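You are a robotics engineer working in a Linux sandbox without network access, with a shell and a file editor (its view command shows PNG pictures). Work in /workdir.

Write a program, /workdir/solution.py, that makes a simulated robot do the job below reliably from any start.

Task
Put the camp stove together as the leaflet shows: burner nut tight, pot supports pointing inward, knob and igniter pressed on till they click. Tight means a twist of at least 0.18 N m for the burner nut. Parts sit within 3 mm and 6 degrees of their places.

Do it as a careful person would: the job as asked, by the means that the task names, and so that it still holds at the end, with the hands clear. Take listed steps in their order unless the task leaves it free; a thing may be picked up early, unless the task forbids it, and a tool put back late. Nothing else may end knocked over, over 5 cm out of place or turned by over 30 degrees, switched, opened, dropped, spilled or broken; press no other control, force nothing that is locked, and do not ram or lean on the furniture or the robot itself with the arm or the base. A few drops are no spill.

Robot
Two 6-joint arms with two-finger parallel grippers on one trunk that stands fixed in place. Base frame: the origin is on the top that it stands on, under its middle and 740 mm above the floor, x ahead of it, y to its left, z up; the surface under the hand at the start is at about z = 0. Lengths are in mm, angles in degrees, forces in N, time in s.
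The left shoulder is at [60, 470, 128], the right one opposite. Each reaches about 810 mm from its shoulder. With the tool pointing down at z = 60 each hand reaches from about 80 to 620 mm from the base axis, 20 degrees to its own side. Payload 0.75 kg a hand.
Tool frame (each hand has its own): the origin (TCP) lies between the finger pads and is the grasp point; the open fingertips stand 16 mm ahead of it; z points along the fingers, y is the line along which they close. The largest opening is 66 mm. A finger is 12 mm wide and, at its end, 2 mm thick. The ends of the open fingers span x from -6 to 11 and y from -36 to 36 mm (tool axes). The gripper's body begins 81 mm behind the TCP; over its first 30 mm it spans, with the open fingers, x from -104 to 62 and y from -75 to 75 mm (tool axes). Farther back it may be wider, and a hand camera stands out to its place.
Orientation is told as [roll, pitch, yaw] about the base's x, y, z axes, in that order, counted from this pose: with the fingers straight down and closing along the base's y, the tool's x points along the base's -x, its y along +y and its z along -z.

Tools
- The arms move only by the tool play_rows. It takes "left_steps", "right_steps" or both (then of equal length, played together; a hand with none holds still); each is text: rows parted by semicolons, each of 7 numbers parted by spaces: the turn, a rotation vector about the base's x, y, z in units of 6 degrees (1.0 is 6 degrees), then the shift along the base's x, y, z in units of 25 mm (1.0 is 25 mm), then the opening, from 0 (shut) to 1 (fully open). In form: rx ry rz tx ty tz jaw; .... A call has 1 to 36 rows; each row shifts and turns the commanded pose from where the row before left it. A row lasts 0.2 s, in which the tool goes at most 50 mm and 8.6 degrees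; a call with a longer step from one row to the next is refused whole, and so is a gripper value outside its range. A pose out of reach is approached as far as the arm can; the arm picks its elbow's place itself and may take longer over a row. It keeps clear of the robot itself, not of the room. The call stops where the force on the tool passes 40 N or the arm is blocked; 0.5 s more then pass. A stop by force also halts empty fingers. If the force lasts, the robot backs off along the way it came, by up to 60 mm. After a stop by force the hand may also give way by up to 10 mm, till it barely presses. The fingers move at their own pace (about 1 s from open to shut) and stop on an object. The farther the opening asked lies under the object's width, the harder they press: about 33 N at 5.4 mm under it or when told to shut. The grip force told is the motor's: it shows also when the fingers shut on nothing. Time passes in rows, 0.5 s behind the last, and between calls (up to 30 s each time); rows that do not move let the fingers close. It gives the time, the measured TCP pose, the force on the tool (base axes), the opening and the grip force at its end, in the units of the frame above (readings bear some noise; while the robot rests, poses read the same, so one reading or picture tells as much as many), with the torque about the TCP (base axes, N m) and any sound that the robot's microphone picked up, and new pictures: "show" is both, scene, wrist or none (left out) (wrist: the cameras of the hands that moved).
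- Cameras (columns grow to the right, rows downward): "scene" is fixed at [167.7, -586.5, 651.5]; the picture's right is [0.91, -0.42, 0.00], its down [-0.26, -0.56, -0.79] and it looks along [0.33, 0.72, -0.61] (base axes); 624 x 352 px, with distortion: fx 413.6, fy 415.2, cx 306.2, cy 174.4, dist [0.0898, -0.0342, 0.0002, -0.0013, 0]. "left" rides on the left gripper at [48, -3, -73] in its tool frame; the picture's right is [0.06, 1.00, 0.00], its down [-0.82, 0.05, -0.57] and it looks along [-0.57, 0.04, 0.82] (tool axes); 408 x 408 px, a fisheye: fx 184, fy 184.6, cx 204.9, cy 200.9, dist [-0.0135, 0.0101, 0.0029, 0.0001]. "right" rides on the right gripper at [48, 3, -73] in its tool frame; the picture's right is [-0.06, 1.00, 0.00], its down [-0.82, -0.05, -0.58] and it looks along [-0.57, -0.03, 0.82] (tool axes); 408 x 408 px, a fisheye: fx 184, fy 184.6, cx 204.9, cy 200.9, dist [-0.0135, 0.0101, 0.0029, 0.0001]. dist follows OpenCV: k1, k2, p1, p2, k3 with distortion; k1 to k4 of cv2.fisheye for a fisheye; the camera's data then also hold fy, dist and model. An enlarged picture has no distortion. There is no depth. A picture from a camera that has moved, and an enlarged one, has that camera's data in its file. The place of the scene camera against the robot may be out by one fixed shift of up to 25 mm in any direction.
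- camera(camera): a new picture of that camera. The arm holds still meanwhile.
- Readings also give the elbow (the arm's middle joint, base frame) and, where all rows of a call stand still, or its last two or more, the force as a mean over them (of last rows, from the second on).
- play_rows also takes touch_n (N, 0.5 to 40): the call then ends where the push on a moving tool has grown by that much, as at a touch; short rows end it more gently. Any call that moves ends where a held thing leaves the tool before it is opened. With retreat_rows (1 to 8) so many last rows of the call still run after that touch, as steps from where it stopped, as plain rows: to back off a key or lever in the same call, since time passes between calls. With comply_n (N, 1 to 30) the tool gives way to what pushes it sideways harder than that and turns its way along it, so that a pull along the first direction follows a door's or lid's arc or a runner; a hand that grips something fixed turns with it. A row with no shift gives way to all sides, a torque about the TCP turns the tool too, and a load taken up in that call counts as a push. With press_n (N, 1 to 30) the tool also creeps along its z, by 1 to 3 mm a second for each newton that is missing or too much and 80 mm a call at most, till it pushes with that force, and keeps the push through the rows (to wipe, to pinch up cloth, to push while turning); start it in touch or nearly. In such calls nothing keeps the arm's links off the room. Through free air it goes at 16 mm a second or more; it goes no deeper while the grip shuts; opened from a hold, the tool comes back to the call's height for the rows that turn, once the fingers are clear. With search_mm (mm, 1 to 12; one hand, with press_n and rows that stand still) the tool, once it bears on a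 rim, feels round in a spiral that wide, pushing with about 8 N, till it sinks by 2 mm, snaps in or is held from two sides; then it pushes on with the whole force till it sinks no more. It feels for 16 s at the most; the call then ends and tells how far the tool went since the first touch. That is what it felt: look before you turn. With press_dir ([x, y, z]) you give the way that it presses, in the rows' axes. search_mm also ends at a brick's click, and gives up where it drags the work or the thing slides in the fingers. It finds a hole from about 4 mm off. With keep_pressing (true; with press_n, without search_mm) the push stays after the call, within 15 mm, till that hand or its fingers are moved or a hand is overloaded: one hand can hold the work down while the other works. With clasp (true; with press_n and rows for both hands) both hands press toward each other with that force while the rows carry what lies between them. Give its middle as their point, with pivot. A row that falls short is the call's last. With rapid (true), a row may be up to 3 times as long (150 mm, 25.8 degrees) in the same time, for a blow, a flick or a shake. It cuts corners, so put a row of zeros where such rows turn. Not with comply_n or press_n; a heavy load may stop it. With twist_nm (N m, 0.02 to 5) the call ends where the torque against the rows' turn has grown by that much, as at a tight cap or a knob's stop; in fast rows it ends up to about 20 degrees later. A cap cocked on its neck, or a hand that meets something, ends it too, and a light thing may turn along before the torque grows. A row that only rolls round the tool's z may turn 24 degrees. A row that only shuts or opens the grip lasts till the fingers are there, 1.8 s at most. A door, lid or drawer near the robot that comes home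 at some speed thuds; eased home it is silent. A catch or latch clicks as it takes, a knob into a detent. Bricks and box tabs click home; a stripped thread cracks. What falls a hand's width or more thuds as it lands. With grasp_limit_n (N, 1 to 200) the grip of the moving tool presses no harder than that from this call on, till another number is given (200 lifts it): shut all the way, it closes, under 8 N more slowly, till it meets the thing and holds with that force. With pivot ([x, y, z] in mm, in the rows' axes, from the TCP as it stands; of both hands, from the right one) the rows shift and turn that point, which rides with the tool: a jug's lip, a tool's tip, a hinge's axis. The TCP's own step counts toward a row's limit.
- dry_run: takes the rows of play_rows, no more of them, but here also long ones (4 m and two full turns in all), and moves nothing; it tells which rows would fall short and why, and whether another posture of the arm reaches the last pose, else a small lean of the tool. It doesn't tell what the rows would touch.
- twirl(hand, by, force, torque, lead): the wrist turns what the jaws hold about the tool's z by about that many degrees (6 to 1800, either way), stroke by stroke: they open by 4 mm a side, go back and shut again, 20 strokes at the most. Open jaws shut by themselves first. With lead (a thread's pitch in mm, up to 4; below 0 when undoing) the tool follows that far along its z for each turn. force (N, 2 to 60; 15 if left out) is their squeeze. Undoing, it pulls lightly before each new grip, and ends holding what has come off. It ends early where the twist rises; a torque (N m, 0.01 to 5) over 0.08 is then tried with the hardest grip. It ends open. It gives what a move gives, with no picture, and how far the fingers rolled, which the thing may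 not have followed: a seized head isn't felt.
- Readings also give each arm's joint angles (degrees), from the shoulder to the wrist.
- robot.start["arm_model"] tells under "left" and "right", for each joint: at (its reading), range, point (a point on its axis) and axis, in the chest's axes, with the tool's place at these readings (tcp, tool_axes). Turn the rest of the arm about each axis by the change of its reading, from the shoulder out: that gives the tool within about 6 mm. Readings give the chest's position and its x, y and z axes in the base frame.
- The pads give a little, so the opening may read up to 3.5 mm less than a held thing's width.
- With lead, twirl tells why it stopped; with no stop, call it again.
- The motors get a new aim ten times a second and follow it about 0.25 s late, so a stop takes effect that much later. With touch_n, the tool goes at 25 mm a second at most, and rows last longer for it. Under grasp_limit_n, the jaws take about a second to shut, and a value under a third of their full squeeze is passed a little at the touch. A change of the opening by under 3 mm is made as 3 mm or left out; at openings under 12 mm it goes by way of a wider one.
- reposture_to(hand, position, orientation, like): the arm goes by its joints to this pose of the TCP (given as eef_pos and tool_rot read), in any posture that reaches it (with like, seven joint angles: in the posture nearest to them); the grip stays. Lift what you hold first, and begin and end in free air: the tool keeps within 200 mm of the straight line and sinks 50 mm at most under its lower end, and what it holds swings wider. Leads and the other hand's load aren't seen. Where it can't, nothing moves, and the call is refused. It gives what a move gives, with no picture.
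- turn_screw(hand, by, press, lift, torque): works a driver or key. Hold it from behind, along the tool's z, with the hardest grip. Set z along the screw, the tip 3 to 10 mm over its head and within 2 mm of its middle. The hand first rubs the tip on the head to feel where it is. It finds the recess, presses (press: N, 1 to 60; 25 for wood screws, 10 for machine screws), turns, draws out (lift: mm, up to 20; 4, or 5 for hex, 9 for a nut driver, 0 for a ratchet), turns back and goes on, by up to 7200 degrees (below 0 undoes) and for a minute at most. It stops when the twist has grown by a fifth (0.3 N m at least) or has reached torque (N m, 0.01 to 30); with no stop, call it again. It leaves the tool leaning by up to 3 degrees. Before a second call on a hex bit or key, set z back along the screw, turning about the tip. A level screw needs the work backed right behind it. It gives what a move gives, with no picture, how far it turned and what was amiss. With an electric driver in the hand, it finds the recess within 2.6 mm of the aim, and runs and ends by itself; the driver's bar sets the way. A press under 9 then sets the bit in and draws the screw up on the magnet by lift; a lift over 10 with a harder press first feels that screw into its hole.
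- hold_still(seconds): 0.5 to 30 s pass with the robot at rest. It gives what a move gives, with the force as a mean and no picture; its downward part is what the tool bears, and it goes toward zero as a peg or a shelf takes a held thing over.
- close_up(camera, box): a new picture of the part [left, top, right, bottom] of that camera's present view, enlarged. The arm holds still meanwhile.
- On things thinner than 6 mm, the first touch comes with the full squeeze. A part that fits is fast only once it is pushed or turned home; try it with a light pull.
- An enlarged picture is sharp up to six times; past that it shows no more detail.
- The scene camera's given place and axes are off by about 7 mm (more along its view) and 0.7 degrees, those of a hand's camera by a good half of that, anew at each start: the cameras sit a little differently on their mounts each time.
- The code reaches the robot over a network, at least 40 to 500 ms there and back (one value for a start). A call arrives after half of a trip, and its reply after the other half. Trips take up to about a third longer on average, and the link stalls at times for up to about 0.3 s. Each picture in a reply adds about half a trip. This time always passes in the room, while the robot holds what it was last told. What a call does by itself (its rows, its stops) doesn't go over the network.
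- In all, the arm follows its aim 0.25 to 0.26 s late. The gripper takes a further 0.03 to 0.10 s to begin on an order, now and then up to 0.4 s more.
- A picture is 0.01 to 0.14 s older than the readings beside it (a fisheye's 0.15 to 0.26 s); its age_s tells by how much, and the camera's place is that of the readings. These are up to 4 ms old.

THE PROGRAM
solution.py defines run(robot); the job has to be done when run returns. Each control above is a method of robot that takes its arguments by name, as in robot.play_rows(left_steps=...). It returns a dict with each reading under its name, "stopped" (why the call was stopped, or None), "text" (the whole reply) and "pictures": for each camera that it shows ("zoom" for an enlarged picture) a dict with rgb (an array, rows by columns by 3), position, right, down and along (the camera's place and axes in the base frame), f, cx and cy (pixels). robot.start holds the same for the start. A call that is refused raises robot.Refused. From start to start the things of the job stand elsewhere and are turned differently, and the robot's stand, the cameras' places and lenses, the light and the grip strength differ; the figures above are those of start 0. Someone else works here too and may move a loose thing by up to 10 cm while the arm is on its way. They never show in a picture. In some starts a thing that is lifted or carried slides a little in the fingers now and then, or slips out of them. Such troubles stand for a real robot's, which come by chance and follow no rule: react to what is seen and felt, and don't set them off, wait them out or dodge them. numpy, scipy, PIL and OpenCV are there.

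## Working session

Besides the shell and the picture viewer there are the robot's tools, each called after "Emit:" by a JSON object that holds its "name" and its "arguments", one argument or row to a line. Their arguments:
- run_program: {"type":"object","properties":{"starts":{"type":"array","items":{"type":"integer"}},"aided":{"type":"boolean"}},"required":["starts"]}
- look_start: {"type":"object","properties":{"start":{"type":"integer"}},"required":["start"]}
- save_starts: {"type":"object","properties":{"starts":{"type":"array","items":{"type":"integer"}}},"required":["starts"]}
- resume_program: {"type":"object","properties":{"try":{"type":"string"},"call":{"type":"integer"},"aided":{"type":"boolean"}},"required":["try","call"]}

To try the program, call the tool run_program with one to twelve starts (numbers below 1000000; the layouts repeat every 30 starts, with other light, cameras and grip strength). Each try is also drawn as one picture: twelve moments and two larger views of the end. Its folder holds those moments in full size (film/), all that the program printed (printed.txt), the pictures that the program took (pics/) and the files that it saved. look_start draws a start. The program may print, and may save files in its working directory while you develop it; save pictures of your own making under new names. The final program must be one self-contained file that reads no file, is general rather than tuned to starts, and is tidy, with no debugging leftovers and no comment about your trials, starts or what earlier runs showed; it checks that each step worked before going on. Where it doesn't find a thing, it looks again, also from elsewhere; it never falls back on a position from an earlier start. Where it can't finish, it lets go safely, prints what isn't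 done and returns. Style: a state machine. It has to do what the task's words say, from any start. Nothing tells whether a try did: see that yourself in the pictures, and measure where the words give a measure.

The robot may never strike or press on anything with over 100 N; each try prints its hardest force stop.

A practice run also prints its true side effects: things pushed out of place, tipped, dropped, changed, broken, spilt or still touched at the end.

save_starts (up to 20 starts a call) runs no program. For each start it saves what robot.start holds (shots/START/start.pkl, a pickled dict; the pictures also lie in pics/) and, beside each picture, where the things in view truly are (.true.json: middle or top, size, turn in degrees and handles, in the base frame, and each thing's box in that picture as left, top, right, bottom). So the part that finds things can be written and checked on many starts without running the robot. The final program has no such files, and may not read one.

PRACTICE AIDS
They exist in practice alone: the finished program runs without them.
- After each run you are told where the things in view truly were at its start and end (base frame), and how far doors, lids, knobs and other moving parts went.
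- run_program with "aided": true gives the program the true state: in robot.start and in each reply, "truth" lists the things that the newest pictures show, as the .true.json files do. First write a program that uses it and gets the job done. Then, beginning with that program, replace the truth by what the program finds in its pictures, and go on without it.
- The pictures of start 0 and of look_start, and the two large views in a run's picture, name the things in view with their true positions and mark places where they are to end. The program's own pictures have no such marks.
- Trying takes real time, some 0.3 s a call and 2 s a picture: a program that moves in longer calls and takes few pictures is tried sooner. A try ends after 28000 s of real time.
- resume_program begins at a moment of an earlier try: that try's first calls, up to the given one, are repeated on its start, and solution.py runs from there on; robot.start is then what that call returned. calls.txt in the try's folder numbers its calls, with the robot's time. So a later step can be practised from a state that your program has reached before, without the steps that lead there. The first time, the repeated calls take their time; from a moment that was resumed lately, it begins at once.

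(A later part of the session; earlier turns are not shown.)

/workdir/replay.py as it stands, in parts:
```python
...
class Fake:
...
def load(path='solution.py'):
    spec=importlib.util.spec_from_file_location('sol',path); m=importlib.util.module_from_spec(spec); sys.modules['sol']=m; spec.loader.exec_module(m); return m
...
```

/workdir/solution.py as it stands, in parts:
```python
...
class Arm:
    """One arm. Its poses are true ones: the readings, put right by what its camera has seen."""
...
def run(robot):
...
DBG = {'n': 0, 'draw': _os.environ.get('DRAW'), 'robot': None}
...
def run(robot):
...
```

```bash
cd /workdir
cat > an8.py <<'EOF'
import os,sys,numpy as np,replay
os.environ['REPLAY']='1'
m=replay.load('runs/010_start10/solution.py'); c=m.Arm.command; lo,hi=int(sys.argv[1]),int(sys.argv[2]); S={}
def hook(a,aims,**o):
    q0,a0=a.joints,a.aim.copy(); r=c(a,aims,**o); n=len(m.DBG['robot'].log); d=np.array(aims[-1])-a0
    if lo<=n<=hi:
        S['c']=S.get('c',q0)+d; S.setdefault('q',q0)
        print(n,'dcmd',d[:5],'dq',(a.joints-q0)[:5],'lead',(S['c']-a.joints)[:5],'q',(a.joints-S['q'])[:5])
    return r
m.Arm.command=hook; m.say=lambda *a:None
try: m.run(replay.Fake('runs/010_start10'))
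except replay.End: pass
EOF
python3 an8.py 270 318
```

```text
270 dcmd [-0.35 -1.39  1.43  0.59 -1.19] dq [-0.1  -0.04  1.2   0.4  -1.21] lead [-0.24 -1.35  0.22  0.19  0.03] q [-0.1  -0.04  1.2   0.4  -1.21]
271 dcmd [ 0.01  0.15 -0.22 -0.23  0.4 ] dq [-0.01 -0.02 -0.03 -0.07  0.26] lead [-0.23 -1.18  0.03  0.03  0.16] q [-0.11 -0.05  1.17  0.33 -0.95]
272 dcmd [-0.04  0.    0.   -0.02 -0.32] dq [-0.13 -0.03 -0.02  0.2   0.02] lead [-0.13 -1.16  0.05 -0.19 -0.18] q [-0.24 -0.08  1.16  0.53 -0.94]
273 dcmd [-0.03  0.    0.   -0.01 -0.04] dq [-0.01  0.   -0.04 -0.    0.04] lead [-0.15 -1.16  0.09 -0.2  -0.26] q [-0.25 -0.08  1.11  0.53 -0.9 ]
274 dcmd [-0.02  0.    0.   -0.01 -0.03] dq [-0.   -0.07  0.04 -0.01 -0.06] lead [-0.17 -1.09  0.05 -0.2  -0.22] q [-0.25 -0.15  1.15  0.51 -0.96]
275 dcmd [ 0.08  0.49 -0.23  0.11  0.09] dq [ 0.02  0.01 -0.05 -0.11 -0.04] lead [-0.11 -0.61 -0.12  0.02 -0.09] q [-0.23 -0.14  1.1   0.4  -1.  ]
278 dcmd [0.03 0.   0.   0.02 0.14] dq [ 0.01  0.04 -0.15  0.    0.1 ] lead [-0.09 -0.65  0.02  0.03 -0.05] q [-0.22 -0.1   0.95  0.4  -0.9 ]
279 dcmd [0.02 0.   0.   0.01 0.17] dq [0. 0. 0. 0. 0.] lead [-0.06 -0.65  0.02  0.05  0.11] q [-0.22 -0.1   0.95  0.4  -0.9 ]
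280 dcmd [0.02 0.   0.   0.01 0.11] dq [-0.04 -0.07  0.11  0.02  0.16] lead [ 0.01 -0.58 -0.09  0.04  0.07] q [-0.26 -0.17  1.06  0.43 -0.74]
281 dcmd [ 0.05  0.    0.    0.03 -0.42] dq [-0.    0.06 -0.15  0.21  0.17] lead [ 0.06 -0.64  0.07 -0.15 -0.52] q [-0.27 -0.11  0.91  0.64 -0.57]
282 dcmd [-0.08  0.04 -0.24 -0.11  0.13] dq [ 0.05 -0.05  0.04 -0.14 -0.28] lead [-0.07 -0.55 -0.22 -0.12 -0.11] q [-0.22 -0.16  0.95  0.5  -0.85]
285 dcmd [-0.03  0.    0.   -0.04 -0.15] dq [-0.    0.   -0.06 -0.01 -0.04] lead [-0.1  -0.55 -0.16 -0.15 -0.22] q [-0.22 -0.16  0.89  0.49 -0.89]
286 dcmd [-0.02  0.    0.   -0.01  0.11] dq [-0.    0.04 -0.14  0.    0.1 ] lead [-0.11 -0.59 -0.02 -0.16 -0.21] q [-0.22 -0.12  0.75  0.49 -0.79]
287 dcmd [-0.02  0.    0.   -0.01  0.17] dq [-0.01 -0.03  0.05 -0.01 -0.12] lead [-0.12 -0.56 -0.06 -0.16  0.08] q [-0.23 -0.15  0.8   0.48 -0.9 ]
288 dcmd [-0.    0.    0.   -0.    0.24] dq [-0.03 -0.03  0.07  0.02  0.16] lead [-0.1  -0.53 -0.14 -0.19  0.17] q [-0.26 -0.18  0.87  0.5  -0.75]
289 dcmd [ 0.06 -0.07 -0.04 -0.07 -0.13] dq [ 0.01  0.03 -0.09 -0.09  0.17] lead [-0.05 -0.63 -0.09 -0.17 -0.13] q [-0.25 -0.15  0.78  0.41 -0.58]
292 dcmd [ 0.01  1.98 -0.09 -0.09  0.17] dq [-0.03  1.39 -0.15  0.05  0.07] lead [-0.01 -0.04 -0.03 -0.31 -0.03] q [-0.29  1.24  0.63  0.47 -0.51]
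293 dcmd [ 0.4  -2.63  1.09 -0.7  -0.95] dq [ 0.28 -0.84  0.09 -0.64 -0.36] lead [ 0.11 -1.84  0.97 -0.37 -0.62] q [-0.    0.4   0.72 -0.17 -0.88]
294 dcmd [ 0. -0. -0. -0.  0.] dq [-0.01 -0.02  0.01 -0.    0.01] lead [ 0.12 -1.82  0.96 -0.37 -0.63] q [-0.01  0.38  0.73 -0.17 -0.87]
295 dcmd [ 0.08 -0.62  0.86 -0.   -0.53] dq [ 0.06 -0.93  1.29 -0.17 -0.84] lead [ 0.14 -1.5   0.53 -0.2  -0.32] q [ 0.05 -0.55  2.02 -0.34 -1.7 ]
296 dcmd [ 0.09  0.    0.    0.27 -0.24] dq [ 0.19 -0.02  0.01  0.    0.01] lead [ 0.03 -1.49  0.53  0.07 -0.57] q [ 0.24 -0.57  2.02 -0.34 -1.69]
297 dcmd [-0.22  0.    0.   -0.03 -0.26] dq [-0.03 -0.1   0.09  0.15 -0.42] lead [-0.16 -1.39  0.43 -0.12 -0.41] q [ 0.21 -0.67  2.12 -0.19 -2.11]
298 dcmd [-0.1   0.    0.   -0.28  0.34] dq [-0.09 -0.16  0.2  -0.1  -0.02] lead [-0.17 -1.23  0.23 -0.29 -0.05] q [ 0.12 -0.83  2.32 -0.29 -2.13]
299 dcmd [ 0.01  0.    0.    0.01 -0.36] dq [-0.01 -0.02  0.    0.    0.02] lead [-0.15 -1.2   0.23 -0.28 -0.43] q [ 0.11 -0.85  2.32 -0.29 -2.11]
300 dcmd [ 0.06  0.58 -0.27  0.06  0.13] dq [-0.02 -0.   -0.04 -0.01 -0.06] lead [-0.07 -0.62  0.   -0.21 -0.23] q [ 0.09 -0.85  2.28 -0.31 -2.17]
303 dcmd [ 0.12  0.    0.    0.04 -0.28] dq [ 0.03  0.03 -0.1  -0.14 -0.21] lead [ 0.02 -0.65  0.1  -0.03 -0.31] q [ 0.12 -0.83  2.18 -0.45 -2.38]
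304 dcmd [0.1  0.   0.   0.06 0.49] dq [ 0.05  0.   -0.02 -0.06  0.33] lead [ 0.07 -0.65  0.12  0.08 -0.15] q [ 0.18 -0.83  2.16 -0.51 -2.05]
305 dcmd [ 0.09  0.    0.    0.05 -0.33] dq [ 0.02 -0.05  0.02  0.3  -0.02] lead [ 0.13 -0.6   0.1  -0.17 -0.46] q [ 0.2  -0.88  2.18 -0.21 -2.07]
306 dcmd [-0.22  0.    0.   -0.03 -0.05] dq [ 0.02  0.03 -0.06 -0.1   0.05] lead [-0.11 -0.63  0.16 -0.11 -0.56] q [ 0.22 -0.85  2.12 -0.31 -2.02]
307 dcmd [ 0.08  0.   -0.2  -0.11  0.13] dq [ 0.   -0.04  0.05 -0.01 -0.11] lead [-0.03 -0.58 -0.09 -0.2  -0.32] q [ 0.23 -0.9   2.17 -0.32 -2.13]
310 dcmd [-0.13  0.    0.   -0.03 -0.3 ] dq [-0.02  0.01 -0.08 -0.05 -0.33] lead [-0.14 -0.59 -0.01 -0.18 -0.29] q [ 0.2  -0.88  2.09 -0.37 -2.46]
311 dcmd [-0.01  0.    0.   -0.01  0.62] dq [ 0.01  0.01 -0.07 -0.06  0.38] lead [-0.16 -0.6   0.06 -0.12 -0.04] q [ 0.21 -0.88  2.03 -0.44 -2.08]
312 dcmd [0.01 0.   0.   0.   0.06] dq [-0.01  0.01 -0.03  0.    0.02] lead [-0.14 -0.61  0.09 -0.12 -0.01] q [ 0.2  -0.87  1.99 -0.44 -2.06]
313 dcmd [0.01 0.   0.   0.01 0.07] dq [-0.02  0.05 -0.14  0.04  0.38] lead [-0.11 -0.66  0.23 -0.15 -0.32] q [ 0.18 -0.82  1.86 -0.39 -1.67]
314 dcmd [ 0.03  0.03 -0.26 -0.06 -0.13] dq [-0.    0.01 -0.16 -0.01  0.04] lead [-0.07 -0.64  0.12 -0.2  -0.5 ] q [ 0.18 -0.81  1.7  -0.41 -1.63]
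317 dcmd [-0.    2.06 -0.16 -0.01  0.04] dq [ 0.01  0.65 -0.02 -0.08 -0.42] lead [-0.08  0.77 -0.02 -0.14 -0.03] q [ 0.18 -0.16  1.69 -0.48 -2.05]
318 dcmd [ 0.14 -2.13  0.03  0.19  0.14] dq [ 0.03 -0.1   0.04  0.1   0.05] lead [ 0.03 -1.26 -0.03 -0.05  0.07] q [ 0.22 -0.26  1.73 -0.38 -2.01]
cpu 15 s
```

```bash
cd /workdir && ls && wc -l src/* dev/* && cat src/10_geometry.py src/20_shapes.py
```

```text
an0.py
an1.py
an2.py
an3.py
an4.py
an5.py
an6.py
an7.py
an8.py
build.py
calls.py
dev
dims.py
kin0.py
lay.py
lib0.py
lib1.py
maps.py
mont.py
pics
replay.py
runs
shots
solution.py
src
start0
t
  120 src/10_geometry.py
  155 src/20_shapes.py
  180 src/30_vision.py
  255 src/40_arm.py
   21 dev/e1.py
   25 dev/e2.py
   62 dev/e3.py
   45 dev/e4.py
   48 dev/e5.py
   52 dev/e6.py
   56 dev/hooks.py
 1019 total
"""Puts a camp stove together with two arms, guided by the hand cameras.

Lengths are in mm and angles in degrees. A pose is a 4 x 4 matrix in the robot's
base frame unless its name says otherwise.
"""
from dataclasses import dataclass

import cv2
import numpy as np
from scipy.ndimage import map_coordinates
from scipy.optimize import least_squares
from scipy.spatial.transform import Rotation


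class Trouble(Exception):
    """A step did not work out."""


# ---------------------------------------------------------------- geometry

def shift(x=0.0, y=0.0, z=0.0):
    pose = np.eye(4)
    pose[:3, 3] = x, y, z
    return pose


def about_y(angle):
    c, s = np.cos(np.radians(angle)), np.sin(np.radians(angle))
    return np.array([[c, 0, s, 0], [0, 1, 0, 0], [-s, 0, c, 0], [0, 0, 0, 1]])


def about_z(angle):
    c, s = np.cos(np.radians(angle)), np.sin(np.radians(angle))
    return np.array([[c, -s, 0, 0], [s, c, 0, 0], [0, 0, 1, 0], [0, 0, 0, 1]])


def from_vector(vector):
    """The pose of a rotation vector and a shift, given as six numbers."""
    pose = shift(*vector[3:])
    pose[:3, :3] = Rotation.from_rotvec(np.radians(vector[:3])).as_matrix()
    return pose


def to_vector(pose):
    return np.r_[np.degrees(Rotation.from_matrix(pose[:3, :3]).as_rotvec()), pose[:3, 3]]


def inverse(pose):
    result = np.eye(4)
    result[:3, :3] = pose[:3, :3].T
    result[:3, 3] = -pose[:3, :3].T @ pose[:3, 3]
    return result


def carry(pose, points):
    """Points of the pose's own frame, told in the frame that the pose is given in."""
    return np.asarray(points, float) @ pose[:3, :3].T + pose[:3, 3]


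def origin(pose):
    return pose[:3, 3]


def length(vectors):
    return np.linalg.norm(vectors, axis=-1)


def unit(vectors):
    return vectors / np.maximum(length(vectors), 1e-9)[..., None]


def bearing(vector):
    return np.degrees(np.arctan2(vector[1], vector[0]))


def wrap(angle):
    return (angle + 180) % 360 - 180


def lean(pose):
    """How far the pose's z axis is from upright."""
    return np.degrees(np.arccos(np.clip(pose[2, 2], -1, 1)))


def standing(x, y, yaw=0.0, z=0.0):
    return shift(x, y, z) @ about_z(yaw)


def pointing_down(yaw, tilt=0.0):
    """A tool whose camera looks toward yaw and whose fingers are raised that way by tilt."""
    return about_z(yaw) @ about_y(180 - tilt)


# -------------------------------------------------------------- kinematics

UPPER_ARM, ELBOW_SET, FOREARM, HAND = 300.0, 60.0, 300.0, 200.0
# Narrower than the joints' ranges: a stretched arm or a straight wrist moves badly.
JOINT_LOW = np.array([-170.0, -95.0, 33.0, -150.0, 12.0, -172.0])
JOINT_HIGH = np.array([170.0, 68.0, 160.0, 150.0, 121.0, 172.0])


def forward(shoulder, q):
    return (shift(*shoulder) @ about_z(q[0]) @ about_y(q[1]) @ shift(ELBOW_SET, 0, UPPER_ARM)
            @ about_y(q[2]) @ shift(z=FOREARM)
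            @ about_z(q[3]) @ about_y(q[4]) @ about_z(q[5]) @ shift(z=HAND))


def backward(shoulder, pose):
    """The joint angles of a tool pose, elbow up; the arm is straight if it is too far."""
    wrist = origin(pose) - HAND * pose[:3, 2] - shoulder
    upper, kink = np.hypot(UPPER_ARM, ELBOW_SET), np.arctan2(ELBOW_SET, UPPER_ARM)
    bend = np.arccos(np.clip((wrist @ wrist - upper ** 2 - FOREARM ** 2) / (2 * upper * FOREARM), -1, 1))
    rise = (np.arctan2(length(wrist[:2]), wrist[2])
            - np.arctan2(FOREARM * np.sin(bend), upper + FOREARM * np.cos(bend)))
    q = np.degrees([np.arctan2(wrist[1], wrist[0]), rise - kink, bend + kink])
    m = (about_z(q[0]) @ about_y(q[1] + q[2]))[:3, :3].T @ pose[:3, :3]
    return np.r_[q, np.degrees([np.arctan2(m[1, 2], m[0, 2]), np.arccos(np.clip(m[2, 2], -1, 1)),
                                np.arctan2(m[2, 1], -m[2, 0])])]


# ------------------------------------------------------------------ shapes

@dataclass(frozen=True)
class Turned:
    """A round part. Its frame has the origin at the middle of its foot and z along its axis."""
    name: str
    solids: tuple       # (radius, from z, to z) of each cylinder
    circles: tuple      # (radius, z) of each edge that shows in pictures
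    seat: float = 0.0   # height of its foot once it is fitted
    bite: float = 0.0   # how far the fingertips reach below its top

    @property
    def radius(self):
        return max(solid[0] for solid in self.solids)

    @property
    def height(self):
        return max(solid[2] for solid in self.solids)


COLLAR = Turned("air collar", ((12, 0, 18),), ((11.65, 18), (6.17, 18), (12, 0.2)), 22, 13)
GUARD = Turned("wind guard", ((29, 0, 13),), ((29, 13), (27.4, 13), (29, 0)), 40, 10)
HEAD = Turned("burner head", ((19, 0, 23),), ((18.7, 23), (6.2, 23), (19, 0.2)), 43, 10)
DISC = Turned("flame disc", ((23, 0, 9),), ((22.75, 9), (6.17, 9), (23, 0.2)), 66, 7.5)
NUT = Turned("burner nut", ((13, 0, 12),), ((12.65, 12), (5.55, 12), (13, 0.2)), 75, 10)
KNOB = Turned("gas knob", ((15, 0, 17),), ((13, 19), (15, 17), (15, 0)), 22, 13)
IGNITER = Turned("igniter", ((6, 1.5, 14), (10, 14, 27), (6.5, 27, 33)),
                 ((4.5, 0), (6, 1.5), (10, 14), (10, 27), (6.5, 33)), 6.5)

# The stove's frame has its origin under the burner post; the control tab points along -y.
STOVE_RADIUS, STOVE_TOP = 80.0, 21.0
TAB_SIDE, TAB_END, TAB_TOP = 52.0, 126.0, 20.5
POST_RADIUS, POST_TOP = 4.5, 85.0
STEM = np.array([28.0, -104.0, 34.0])
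IGNITER_HOLE = np.array([-30.0, -104.0, TAB_TOP])
SOCKETS = [about_z(45 + 90 * k) @ shift(60, 0, 39) for k in range(4)]

# The fingertips' end and middle in the tool frame, and the widest opening.
TIP_Z, TIP_X, OPENING = 16.0, 3.5, 66.0

# What an edge's inner side has more of than its outer side, as red, green, blue.
ANY, WHITER, GREENER, DARKER, YELLOWER = (0, 0, 0), (.4, .4, .8), (-1.2, 1.0, .2), (-.6, -.6, -.6), (.9, .4, 0)


def edge_line(start, end, count, inward=(0, 0, 0), contrast=ANY):
    """Edge samples, one to a row: place, direction, inner side and contrast."""
    start, end = np.array(start, float), np.array(end, float)
    along = 0.1 + 0.8 * (np.arange(count) + 0.5) / count
    return np.c_[start + along[:, None] * (end - start),
                 np.tile(np.r_[unit(end - start), inward, contrast], (count, 1))]


def edge_arc(centre, radius, count, contrast=ANY, first=0.0, last=360.0):
    angle = np.radians(np.linspace(first, last, count, endpoint=False))
    out = np.c_[np.cos(angle), np.sin(angle), 0 * angle]
    return np.c_[centre + radius * out, np.cross([0, 0, 1], out), -out, np.tile(contrast, (count, 1))]


def edge_rectangle(half_x, half_y, counts, contrast):
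    edges = []
    for s in (1, -1):
        edges.append(edge_line((-half_x, s * half_y, 0), (half_x, s * half_y, 0), counts[0], (0, -s, 0), contrast))
        edges.append(edge_line((s * half_x, -half_y, 0), (s * half_x, half_y, 0), counts[1], (-s, 0, 0), contrast))
    return np.vstack(edges)


def carry_edges(pose, edges):
    turn = pose[:3, :3].T
    return np.c_[carry(pose, edges[:, :3]), edges[:, 3:6] @ turn, edges[:, 6:9] @ turn, edges[:, 9:]]


def behind_cylinder(points, eye, radius, low, high):
    """Which points a cylinder round the z axis hides from the eye."""
    ray = eye - points
    rate = np.where(np.abs(ray[:, 2]) < 1e-6, 1e-6, ray[:, 2])
    enter, leave = np.sort([(low - points[:, 2]) / rate, (high - points[:, 2]) / rate], axis=0)
    enter, leave = np.maximum(enter, 0), np.minimum(leave, 1)
    nearest = -(points[:, :2] * ray[:, :2]).sum(1) / ((ray[:, :2] ** 2).sum(1) + 1e-9)
    nearest = np.clip(nearest, enter, leave)
    return (enter < leave) & (length(points[:, :2] + nearest[:, None] * ray[:, :2]) < radius)


def turned_edges(part, eye):
    """The edges of a round part that are seen from the eye, in the part's frame."""
    edges = [edge_arc((0, 0, z), radius, int(14 + 2 * radius)) for radius, z in part.circles]
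    for radius, low, high in part.solids:
        spread = np.degrees(np.arccos(min(1.0, radius / max(length(eye[:2]), 1e-6))))
        if spread > 30:
            for s in (1, -1):
                x, y, _ = carry(about_z(bearing(eye) + s * spread), (radius, 0, 0))
                edges.append(edge_line((x, y, low), (x, y, high), int(2 + (high - low) / 2.5)))
    edges = np.vstack(edges)
    for radius, low, high in part.solids:
        edges = edges[~behind_cylinder(edges[:, :3], eye, radius - 0.15, low + 0.15, high - 0.15)]
    return edges


def stove_edges(eye):
    """The edges of the bare stove that are seen from the eye, in the stove's frame."""
    rim = np.vstack([edge_arc((0, 0, 16.8), STOVE_RADIUS, 50, GREENER, -45, 225),
                     edge_line((-TAB_SIDE, -TAB_END, TAB_TOP), (TAB_SIDE, -TAB_END, TAB_TOP), 18, (0, 1, 0), GREENER)]
                    + [edge_line((s * TAB_SIDE, -66, TAB_TOP), (s * TAB_SIDE, -TAB_END, TAB_TOP), 12, (-s, 0, 0), GREENER)
                       for s in (1, -1)])
    wall_seen = (unit(eye - rim[:, :3]) * rim[:, 6:9]).sum(1) < 0
    rim[wall_seen, 9:] = -0.8 * np.array(DARKER)
    socket = np.vstack([edge_rectangle(12, 7, (7, 4), WHITER),
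                        edge_rectangle(7.35, 2.8, (5, 2), -np.array(WHITER))])
    return np.vstack([rim, edge_arc(IGNITER_HOLE, 6.1, 14, DARKER), edge_arc(STEM, 2.05, 6, YELLOWER),
                      edge_arc((0, 0, POST_TOP), 3.05, 8, YELLOWER)]
                     + [carry_edges(place, socket) for place in SOCKETS])


def support_edges(eye):
    """The edges of a pot support that are seen from above and outside, in its frame."""
    bluer = (-0.8, 0, 1.3)
    ridge = [(10 - 4 * k, 74 - 1.5 * (k % 2)) for k in range(11)]
    edges = [edge_line((x, -2.5, z), (x, 2.5, z), 2) for x, z in ridge[1:-1]]
    edges += [edge_line((x, -2.5, z), (x, 2.5, z), 6, (-x, 0, 0), bluer) for x, z in (ridge[0], ridge[-1])]
    edges.append(edge_line((7, -2.5, 0), (7, 2.5, 0), 8))
    for y in (2.5, -2.5):
        edges += [edge_line((a[0], y, a[1]), (b[0], y, b[1]), 3, (0, -y, 0), bluer) for a, b in zip(ridge, ridge[1:])]
        edges += [edge_line((7, y, 0), (7, y, 50), 20), edge_line((10, y, 66), (10, y, 74), 4)]
    edges = np.vstack(edges)
    edges[:, 6:9] = unit(edges[:, 6:9])
    return edges


def finger_corners(width, side):
    """A finger's outline as its camera sees it, from its back over the tip to its far edge."""
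    corners = np.array([(8.76, 10.8, -4), (4.97, 1.38, TIP_Z), (4.97, -0.07, TIP_Z),
                        (-4.96, -0.07, TIP_Z), (-12, 1.87, -4)])
    return (corners + (TIP_X, width / 2, 0)) * (1, side, 1)


def finger_edges(width):
    edges = []
    for side in (1, -1):
        back, outer, near, far, flank = finger_corners(width, side)
        edges += [edge_line(back, outer, 12, (0, 0, -1), DARKER), edge_line(outer, near, 2, (0, 0, -1), DARKER),
                  edge_line(near, far, 12, (0, side, 0), DARKER), edge_line(far, flank, 12, (0, side, 0), DARKER)]
    return np.vstack(edges)


def behind_fingers(points, eye, width, margin=0.012):
    """Which points, given in the tool frame, lie in line with a finger as seen from the eye."""
    rays = unit(points - eye)
    hidden = np.zeros(points.shape[:-1], bool)
    for side in (1, -1):
        corners = finger_corners(width, side) - eye
        normals = unit(np.cross(corners[:-1], corners[1:]))
        normals *= np.sign(normals @ (corners[0] + corners[-1]))[:, None]
        hidden |= (rays @ normals.T > -margin).all(-1)
    return hidden
```

```bash
cd /workdir && cat src/30_vision.py
```

```text
# ------------------------------------------------------------------ vision

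TABLE_COLOUR = np.array([1.0, 0.9, 0.75], np.float32)


def camera_pose(picture):
    pose = shift(*picture["position"])
    axes = np.array([picture["right"], picture["down"], picture["along"]], float).T
    pose[:3, :3] = Rotation.from_matrix(axes).as_matrix()
    return pose


def lens_pixels(picture, points):
    """Where points of the camera's frame show in a picture."""
    centre = np.array([picture["cx"], picture["cy"]])
    if picture.get("model") != "fisheye":
        return centre + picture["f"] * points[..., :2] / np.maximum(points[..., 2:], 1e-3)
    off = np.maximum(length(points[..., :2]), 1e-9)
    angle = np.arctan2(off, points[..., 2])
    bent = angle * np.polyval(np.r_[picture["dist"][::-1], 1], angle ** 2)
    return centre + points[..., :2] * (bent / off)[..., None] * (picture["f"], picture["fy"])


def wood_colour(rgb):
    """The table's colour in a picture, or None if too little of it shows."""
    pixels = cv2.blur(rgb.astype(np.float32), (3, 3))[::3, ::3].reshape(-1, 3) + 1
    red, green, blue = pixels.T
    wood = (red > 70) & (red < 252) & (np.abs(green / red - 0.9) < 0.08) & (np.abs(blue / red - 0.76) < 0.12)
    return np.median(pixels[wood], axis=0) if wood.mean() > 0.12 else None


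@dataclass
class Match:
    """A shape laid over a picture."""
    pose: np.ndarray
    share: float        # of its visible edge samples, those that were found
    found: int
    spread: np.ndarray  # covariance of the pose, in its own frame


class View:
    """A hand camera's picture, balanced on the table's colour, with the camera's true place."""

    def __init__(self, picture, arm):
        self.picture = picture
        self.joints = backward(arm.shoulder, camera_pose(picture) @ inverse(arm.told_mount))
        self.arm = arm
        self.width = arm.width
        self.colour = picture["rgb"].astype(np.float32) * (TABLE_COLOUR / arm.wood)
        self.smooth = cv2.GaussianBlur(self.colour, (0, 0), 0.8)
        self.size = np.array(self.colour.shape[1::-1])

    @property
    def tool(self):
        return self.arm.pose_at(self.joints)

    @property
    def camera(self):
        return self.tool @ self.arm.mount

    def eye_in(self, pose):
        return carry(inverse(pose), origin(self.camera))

    def pixels(self, pose, points):
        return lens_pixels(self.picture, carry(inverse(self.camera) @ pose, points))

    def shows(self, pose, points, blockers=()):
        """Which points of a thing are in the picture and behind neither a finger nor a blocker."""
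        pixels = self.pixels(pose, points)
        seen = ((pixels > 3) & (pixels < self.size - 4)).all(-1)
        seen &= ~behind_fingers(carry(inverse(self.tool) @ pose, points), origin(self.arm.mount), self.width)
        for place, radius, low, high in blockers:
            seen &= ~behind_cylinder(carry(inverse(place) @ pose, points), self.eye_in(place), radius, low, high)
        return seen

    def colour_at(self, pose, points):
        """The median colour of those of the points that show, or None."""
        points = np.asarray(points, float)
        pixels = np.rint(self.pixels(pose, points[self.shows(pose, points)])).astype(int)
        return np.median(self.smooth[pixels[:, 1], pixels[:, 0]], axis=0) if len(pixels) else None

    def _normals(self, pose, edges):
        """The samples' pixels, and the directions across their edges toward the inner side."""
        here, ahead, inner = self.pixels(pose, edges[:, :3] + 0.1 * np.stack([0 * edges[:, :3], edges[:, 3:6],
                                                                              edges[:, 6:9]]))
        normals = unit(ahead - here)[:, ::-1] * (-1, 1)
        return here, normals * np.where(((inner - here) * normals).sum(1) < 0, -1, 1)[:, None]

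    @staticmethod
    def _strength(step, contrast):
        return np.where(contrast.any(-1), (step * contrast).sum(-1), length(step))

    def _candidates(self, pose, edges, reach, yaws):
        """The few poses within reach (along the pose's axes) at which the edges fit roughly."""
        middle = edges[:, :3].mean(0)
        eye = self.eye_in(pose)
        distance = length(eye - middle)
        sight = unit(eye - middle)
        across = unit(np.cross(sight, (0.1, 0.2, 1.0)))
        axes = np.array([across, np.cross(sight, across), sight])
        pixel = 1 / length(np.diff(self.pixels(pose, [middle, middle + across]), axis=0))[0]
        blur = np.clip(max(reach) / pixel / 16, 1.5, 4.0)
        step = 1.3 * blur * pixel
        steps = step * np.array([1, 1, min(8.0, 0.7 * distance / length(edges[:, :3] - middle).max())])
        counts = (np.abs(axes) @ reach / steps).astype(int)
        grid = np.stack(np.meshgrid(*[s * np.arange(-n, n + 1) for s, n in zip(steps, counts)]), -1).reshape(-1, 3) @ axes
        grid = grid[(np.abs(grid) <= np.array(reach) + step).all(1)].astype(np.float32)
        soft = cv2.GaussianBlur(self.colour, (0, 0), blur)
        slope_y, slope_x = (np.pad(s * 2.5 * blur, ((1, 1), (1, 1), (0, 0))) for s in np.gradient(soft, axis=(0, 1)))
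        few = edges[::1 + len(edges) // 130]
        contrast = few[:, 9:].astype(np.float32)
        found = []
        for yaw in yaws:
            turned = pose @ shift(*middle) @ about_z(yaw) @ shift(*-middle)
            normals = self._normals(turned, few)[1].astype(np.float32)
            for some in np.array_split(grid, 1 + len(grid) // 3000):
                pixels = np.rint(self.pixels(turned, few[:, :3] + some[:, None])) + 1
                x, y = np.clip(pixels, 0, self.size + 1).astype(int).transpose(2, 0, 1)
                rise = slope_x[y, x] * normals[:, :1] + slope_y[y, x] * normals[:, 1:]
                score = np.tanh(self._strength(rise, contrast) / 0.3).sum(1)
                found += [(score[i], turned, some[i]) for i in np.argsort(-score)[:12]]
        chosen = []
        for _, turned, move in sorted(found, key=lambda item: -item[0]):
            if len(chosen) < 4 and all(np.abs(axes @ (move - other) / steps).max() > 1.5 for _, other in chosen):
                chosen.append((turned, move))
        return [turned @ shift(*move) for turned, move in chosen], 2 * blur

    def _trace(self, pose, edges, reach):
        """For each sample, the nearest strong edge within reach (pixels) across it."""
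        pixels, normals = self._normals(pose, edges)
        offsets = np.arange(-np.ceil(reach) - 1.5, np.ceil(reach) + 1.6, 0.5)
        x, y = (pixels[:, None] + offsets[:, None] * normals[:, None]).transpose(2, 0, 1)
        profile = np.stack([map_coordinates(self.smooth[..., c], [y, x], order=1, mode="nearest") for c in range(3)], -1)
        strength = self._strength(profile[:, 4:] - profile[:, :-4], edges[:, None, 9:])
        before, peak, after, offsets = strength[:, :-2], strength[:, 1:-1], strength[:, 2:], offsets[3:-3]
        worth = np.where((peak >= before) & (peak > after) & (peak > 0.045), np.sqrt(np.abs(peak)), 0)
        best = (np.arange(len(edges)), (worth * np.exp(-(offsets / reach) ** 2)).argmax(1))
        fine = 0.25 * (before - after)[best] / np.minimum((before - 2 * peak + after)[best], -1e-9)
        ok = worth[best] > 0
        return ok, (pixels + (offsets[best[1]] + np.where(ok, fine, 0))[:, None] * normals)[ok], normals[ok]

    def _refine(self, pose, outline, expected, doubt, reach):
        """Draws the outline onto the picture's edges, held to the expected pose by its doubt."""
        nudges = [from_vector(1e-3 * axis) for axis in np.eye(6)]
        prior = np.diag(1 / np.square(doubt))
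        for span in (reach, 0.7 * reach, 0.5 * reach, 2.5, 2.0):
            span = max(span, 2.0)
            edges = outline(pose)
            if len(edges) < 12:
                return None
            ok, marks, normals = self._trace(pose, edges, span)
            points = edges[ok, :3]
            for _ in range(3):
                moved = np.stack([points] + [carry(nudge, points) for nudge in nudges])
                gaps = ((self.pixels(pose, moved) - marks) * normals).sum(-1)
                jacobian = (gaps[1:] - gaps[0]).T / 1e-3
                weights = 1 / (1 + (gaps[0] / (0.3 * span)) ** 2) / (0.5 * span) ** 2
                information = jacobian.T @ (weights[:, None] * jacobian)
                pull = jacobian.T @ (weights * gaps[0]) + prior @ to_vector(inverse(expected) @ pose)
                pose = pose @ from_vector(-np.linalg.solve(information + prior, pull))
        found = np.exp(-(gaps[0] / 1.3) ** 2).sum()
        return Match(pose, found / len(edges), int(found), np.linalg.inv(information + 1e-4 * np.eye(6)))

    def match(self, expected, edges_from, reach, doubt, yaws=(0,), blockers=None):
        """Finds a shape near its expected pose; edges_from(eye) gives its edges in its own frame.

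        reach is how far it is sought along its axes, doubt how far each of its three turns
        and three shifts may be off. Without blockers, not even the fingers hide it.
        """
        def outline(pose):
            edges = edges_from(self.eye_in(pose))
            return edges if blockers is None else edges[self.shows(pose, edges[:, :3], blockers)]

        if len(outline(expected)) < 12:
            return None
        starts, span = self._candidates(expected, outline(expected), reach, yaws)
        matches = [self._refine(start, outline, expected, np.array(doubt, float), span) for start in starts]
        return max(filter(None, matches), key=lambda match: match.share * match.found, default=None)
```

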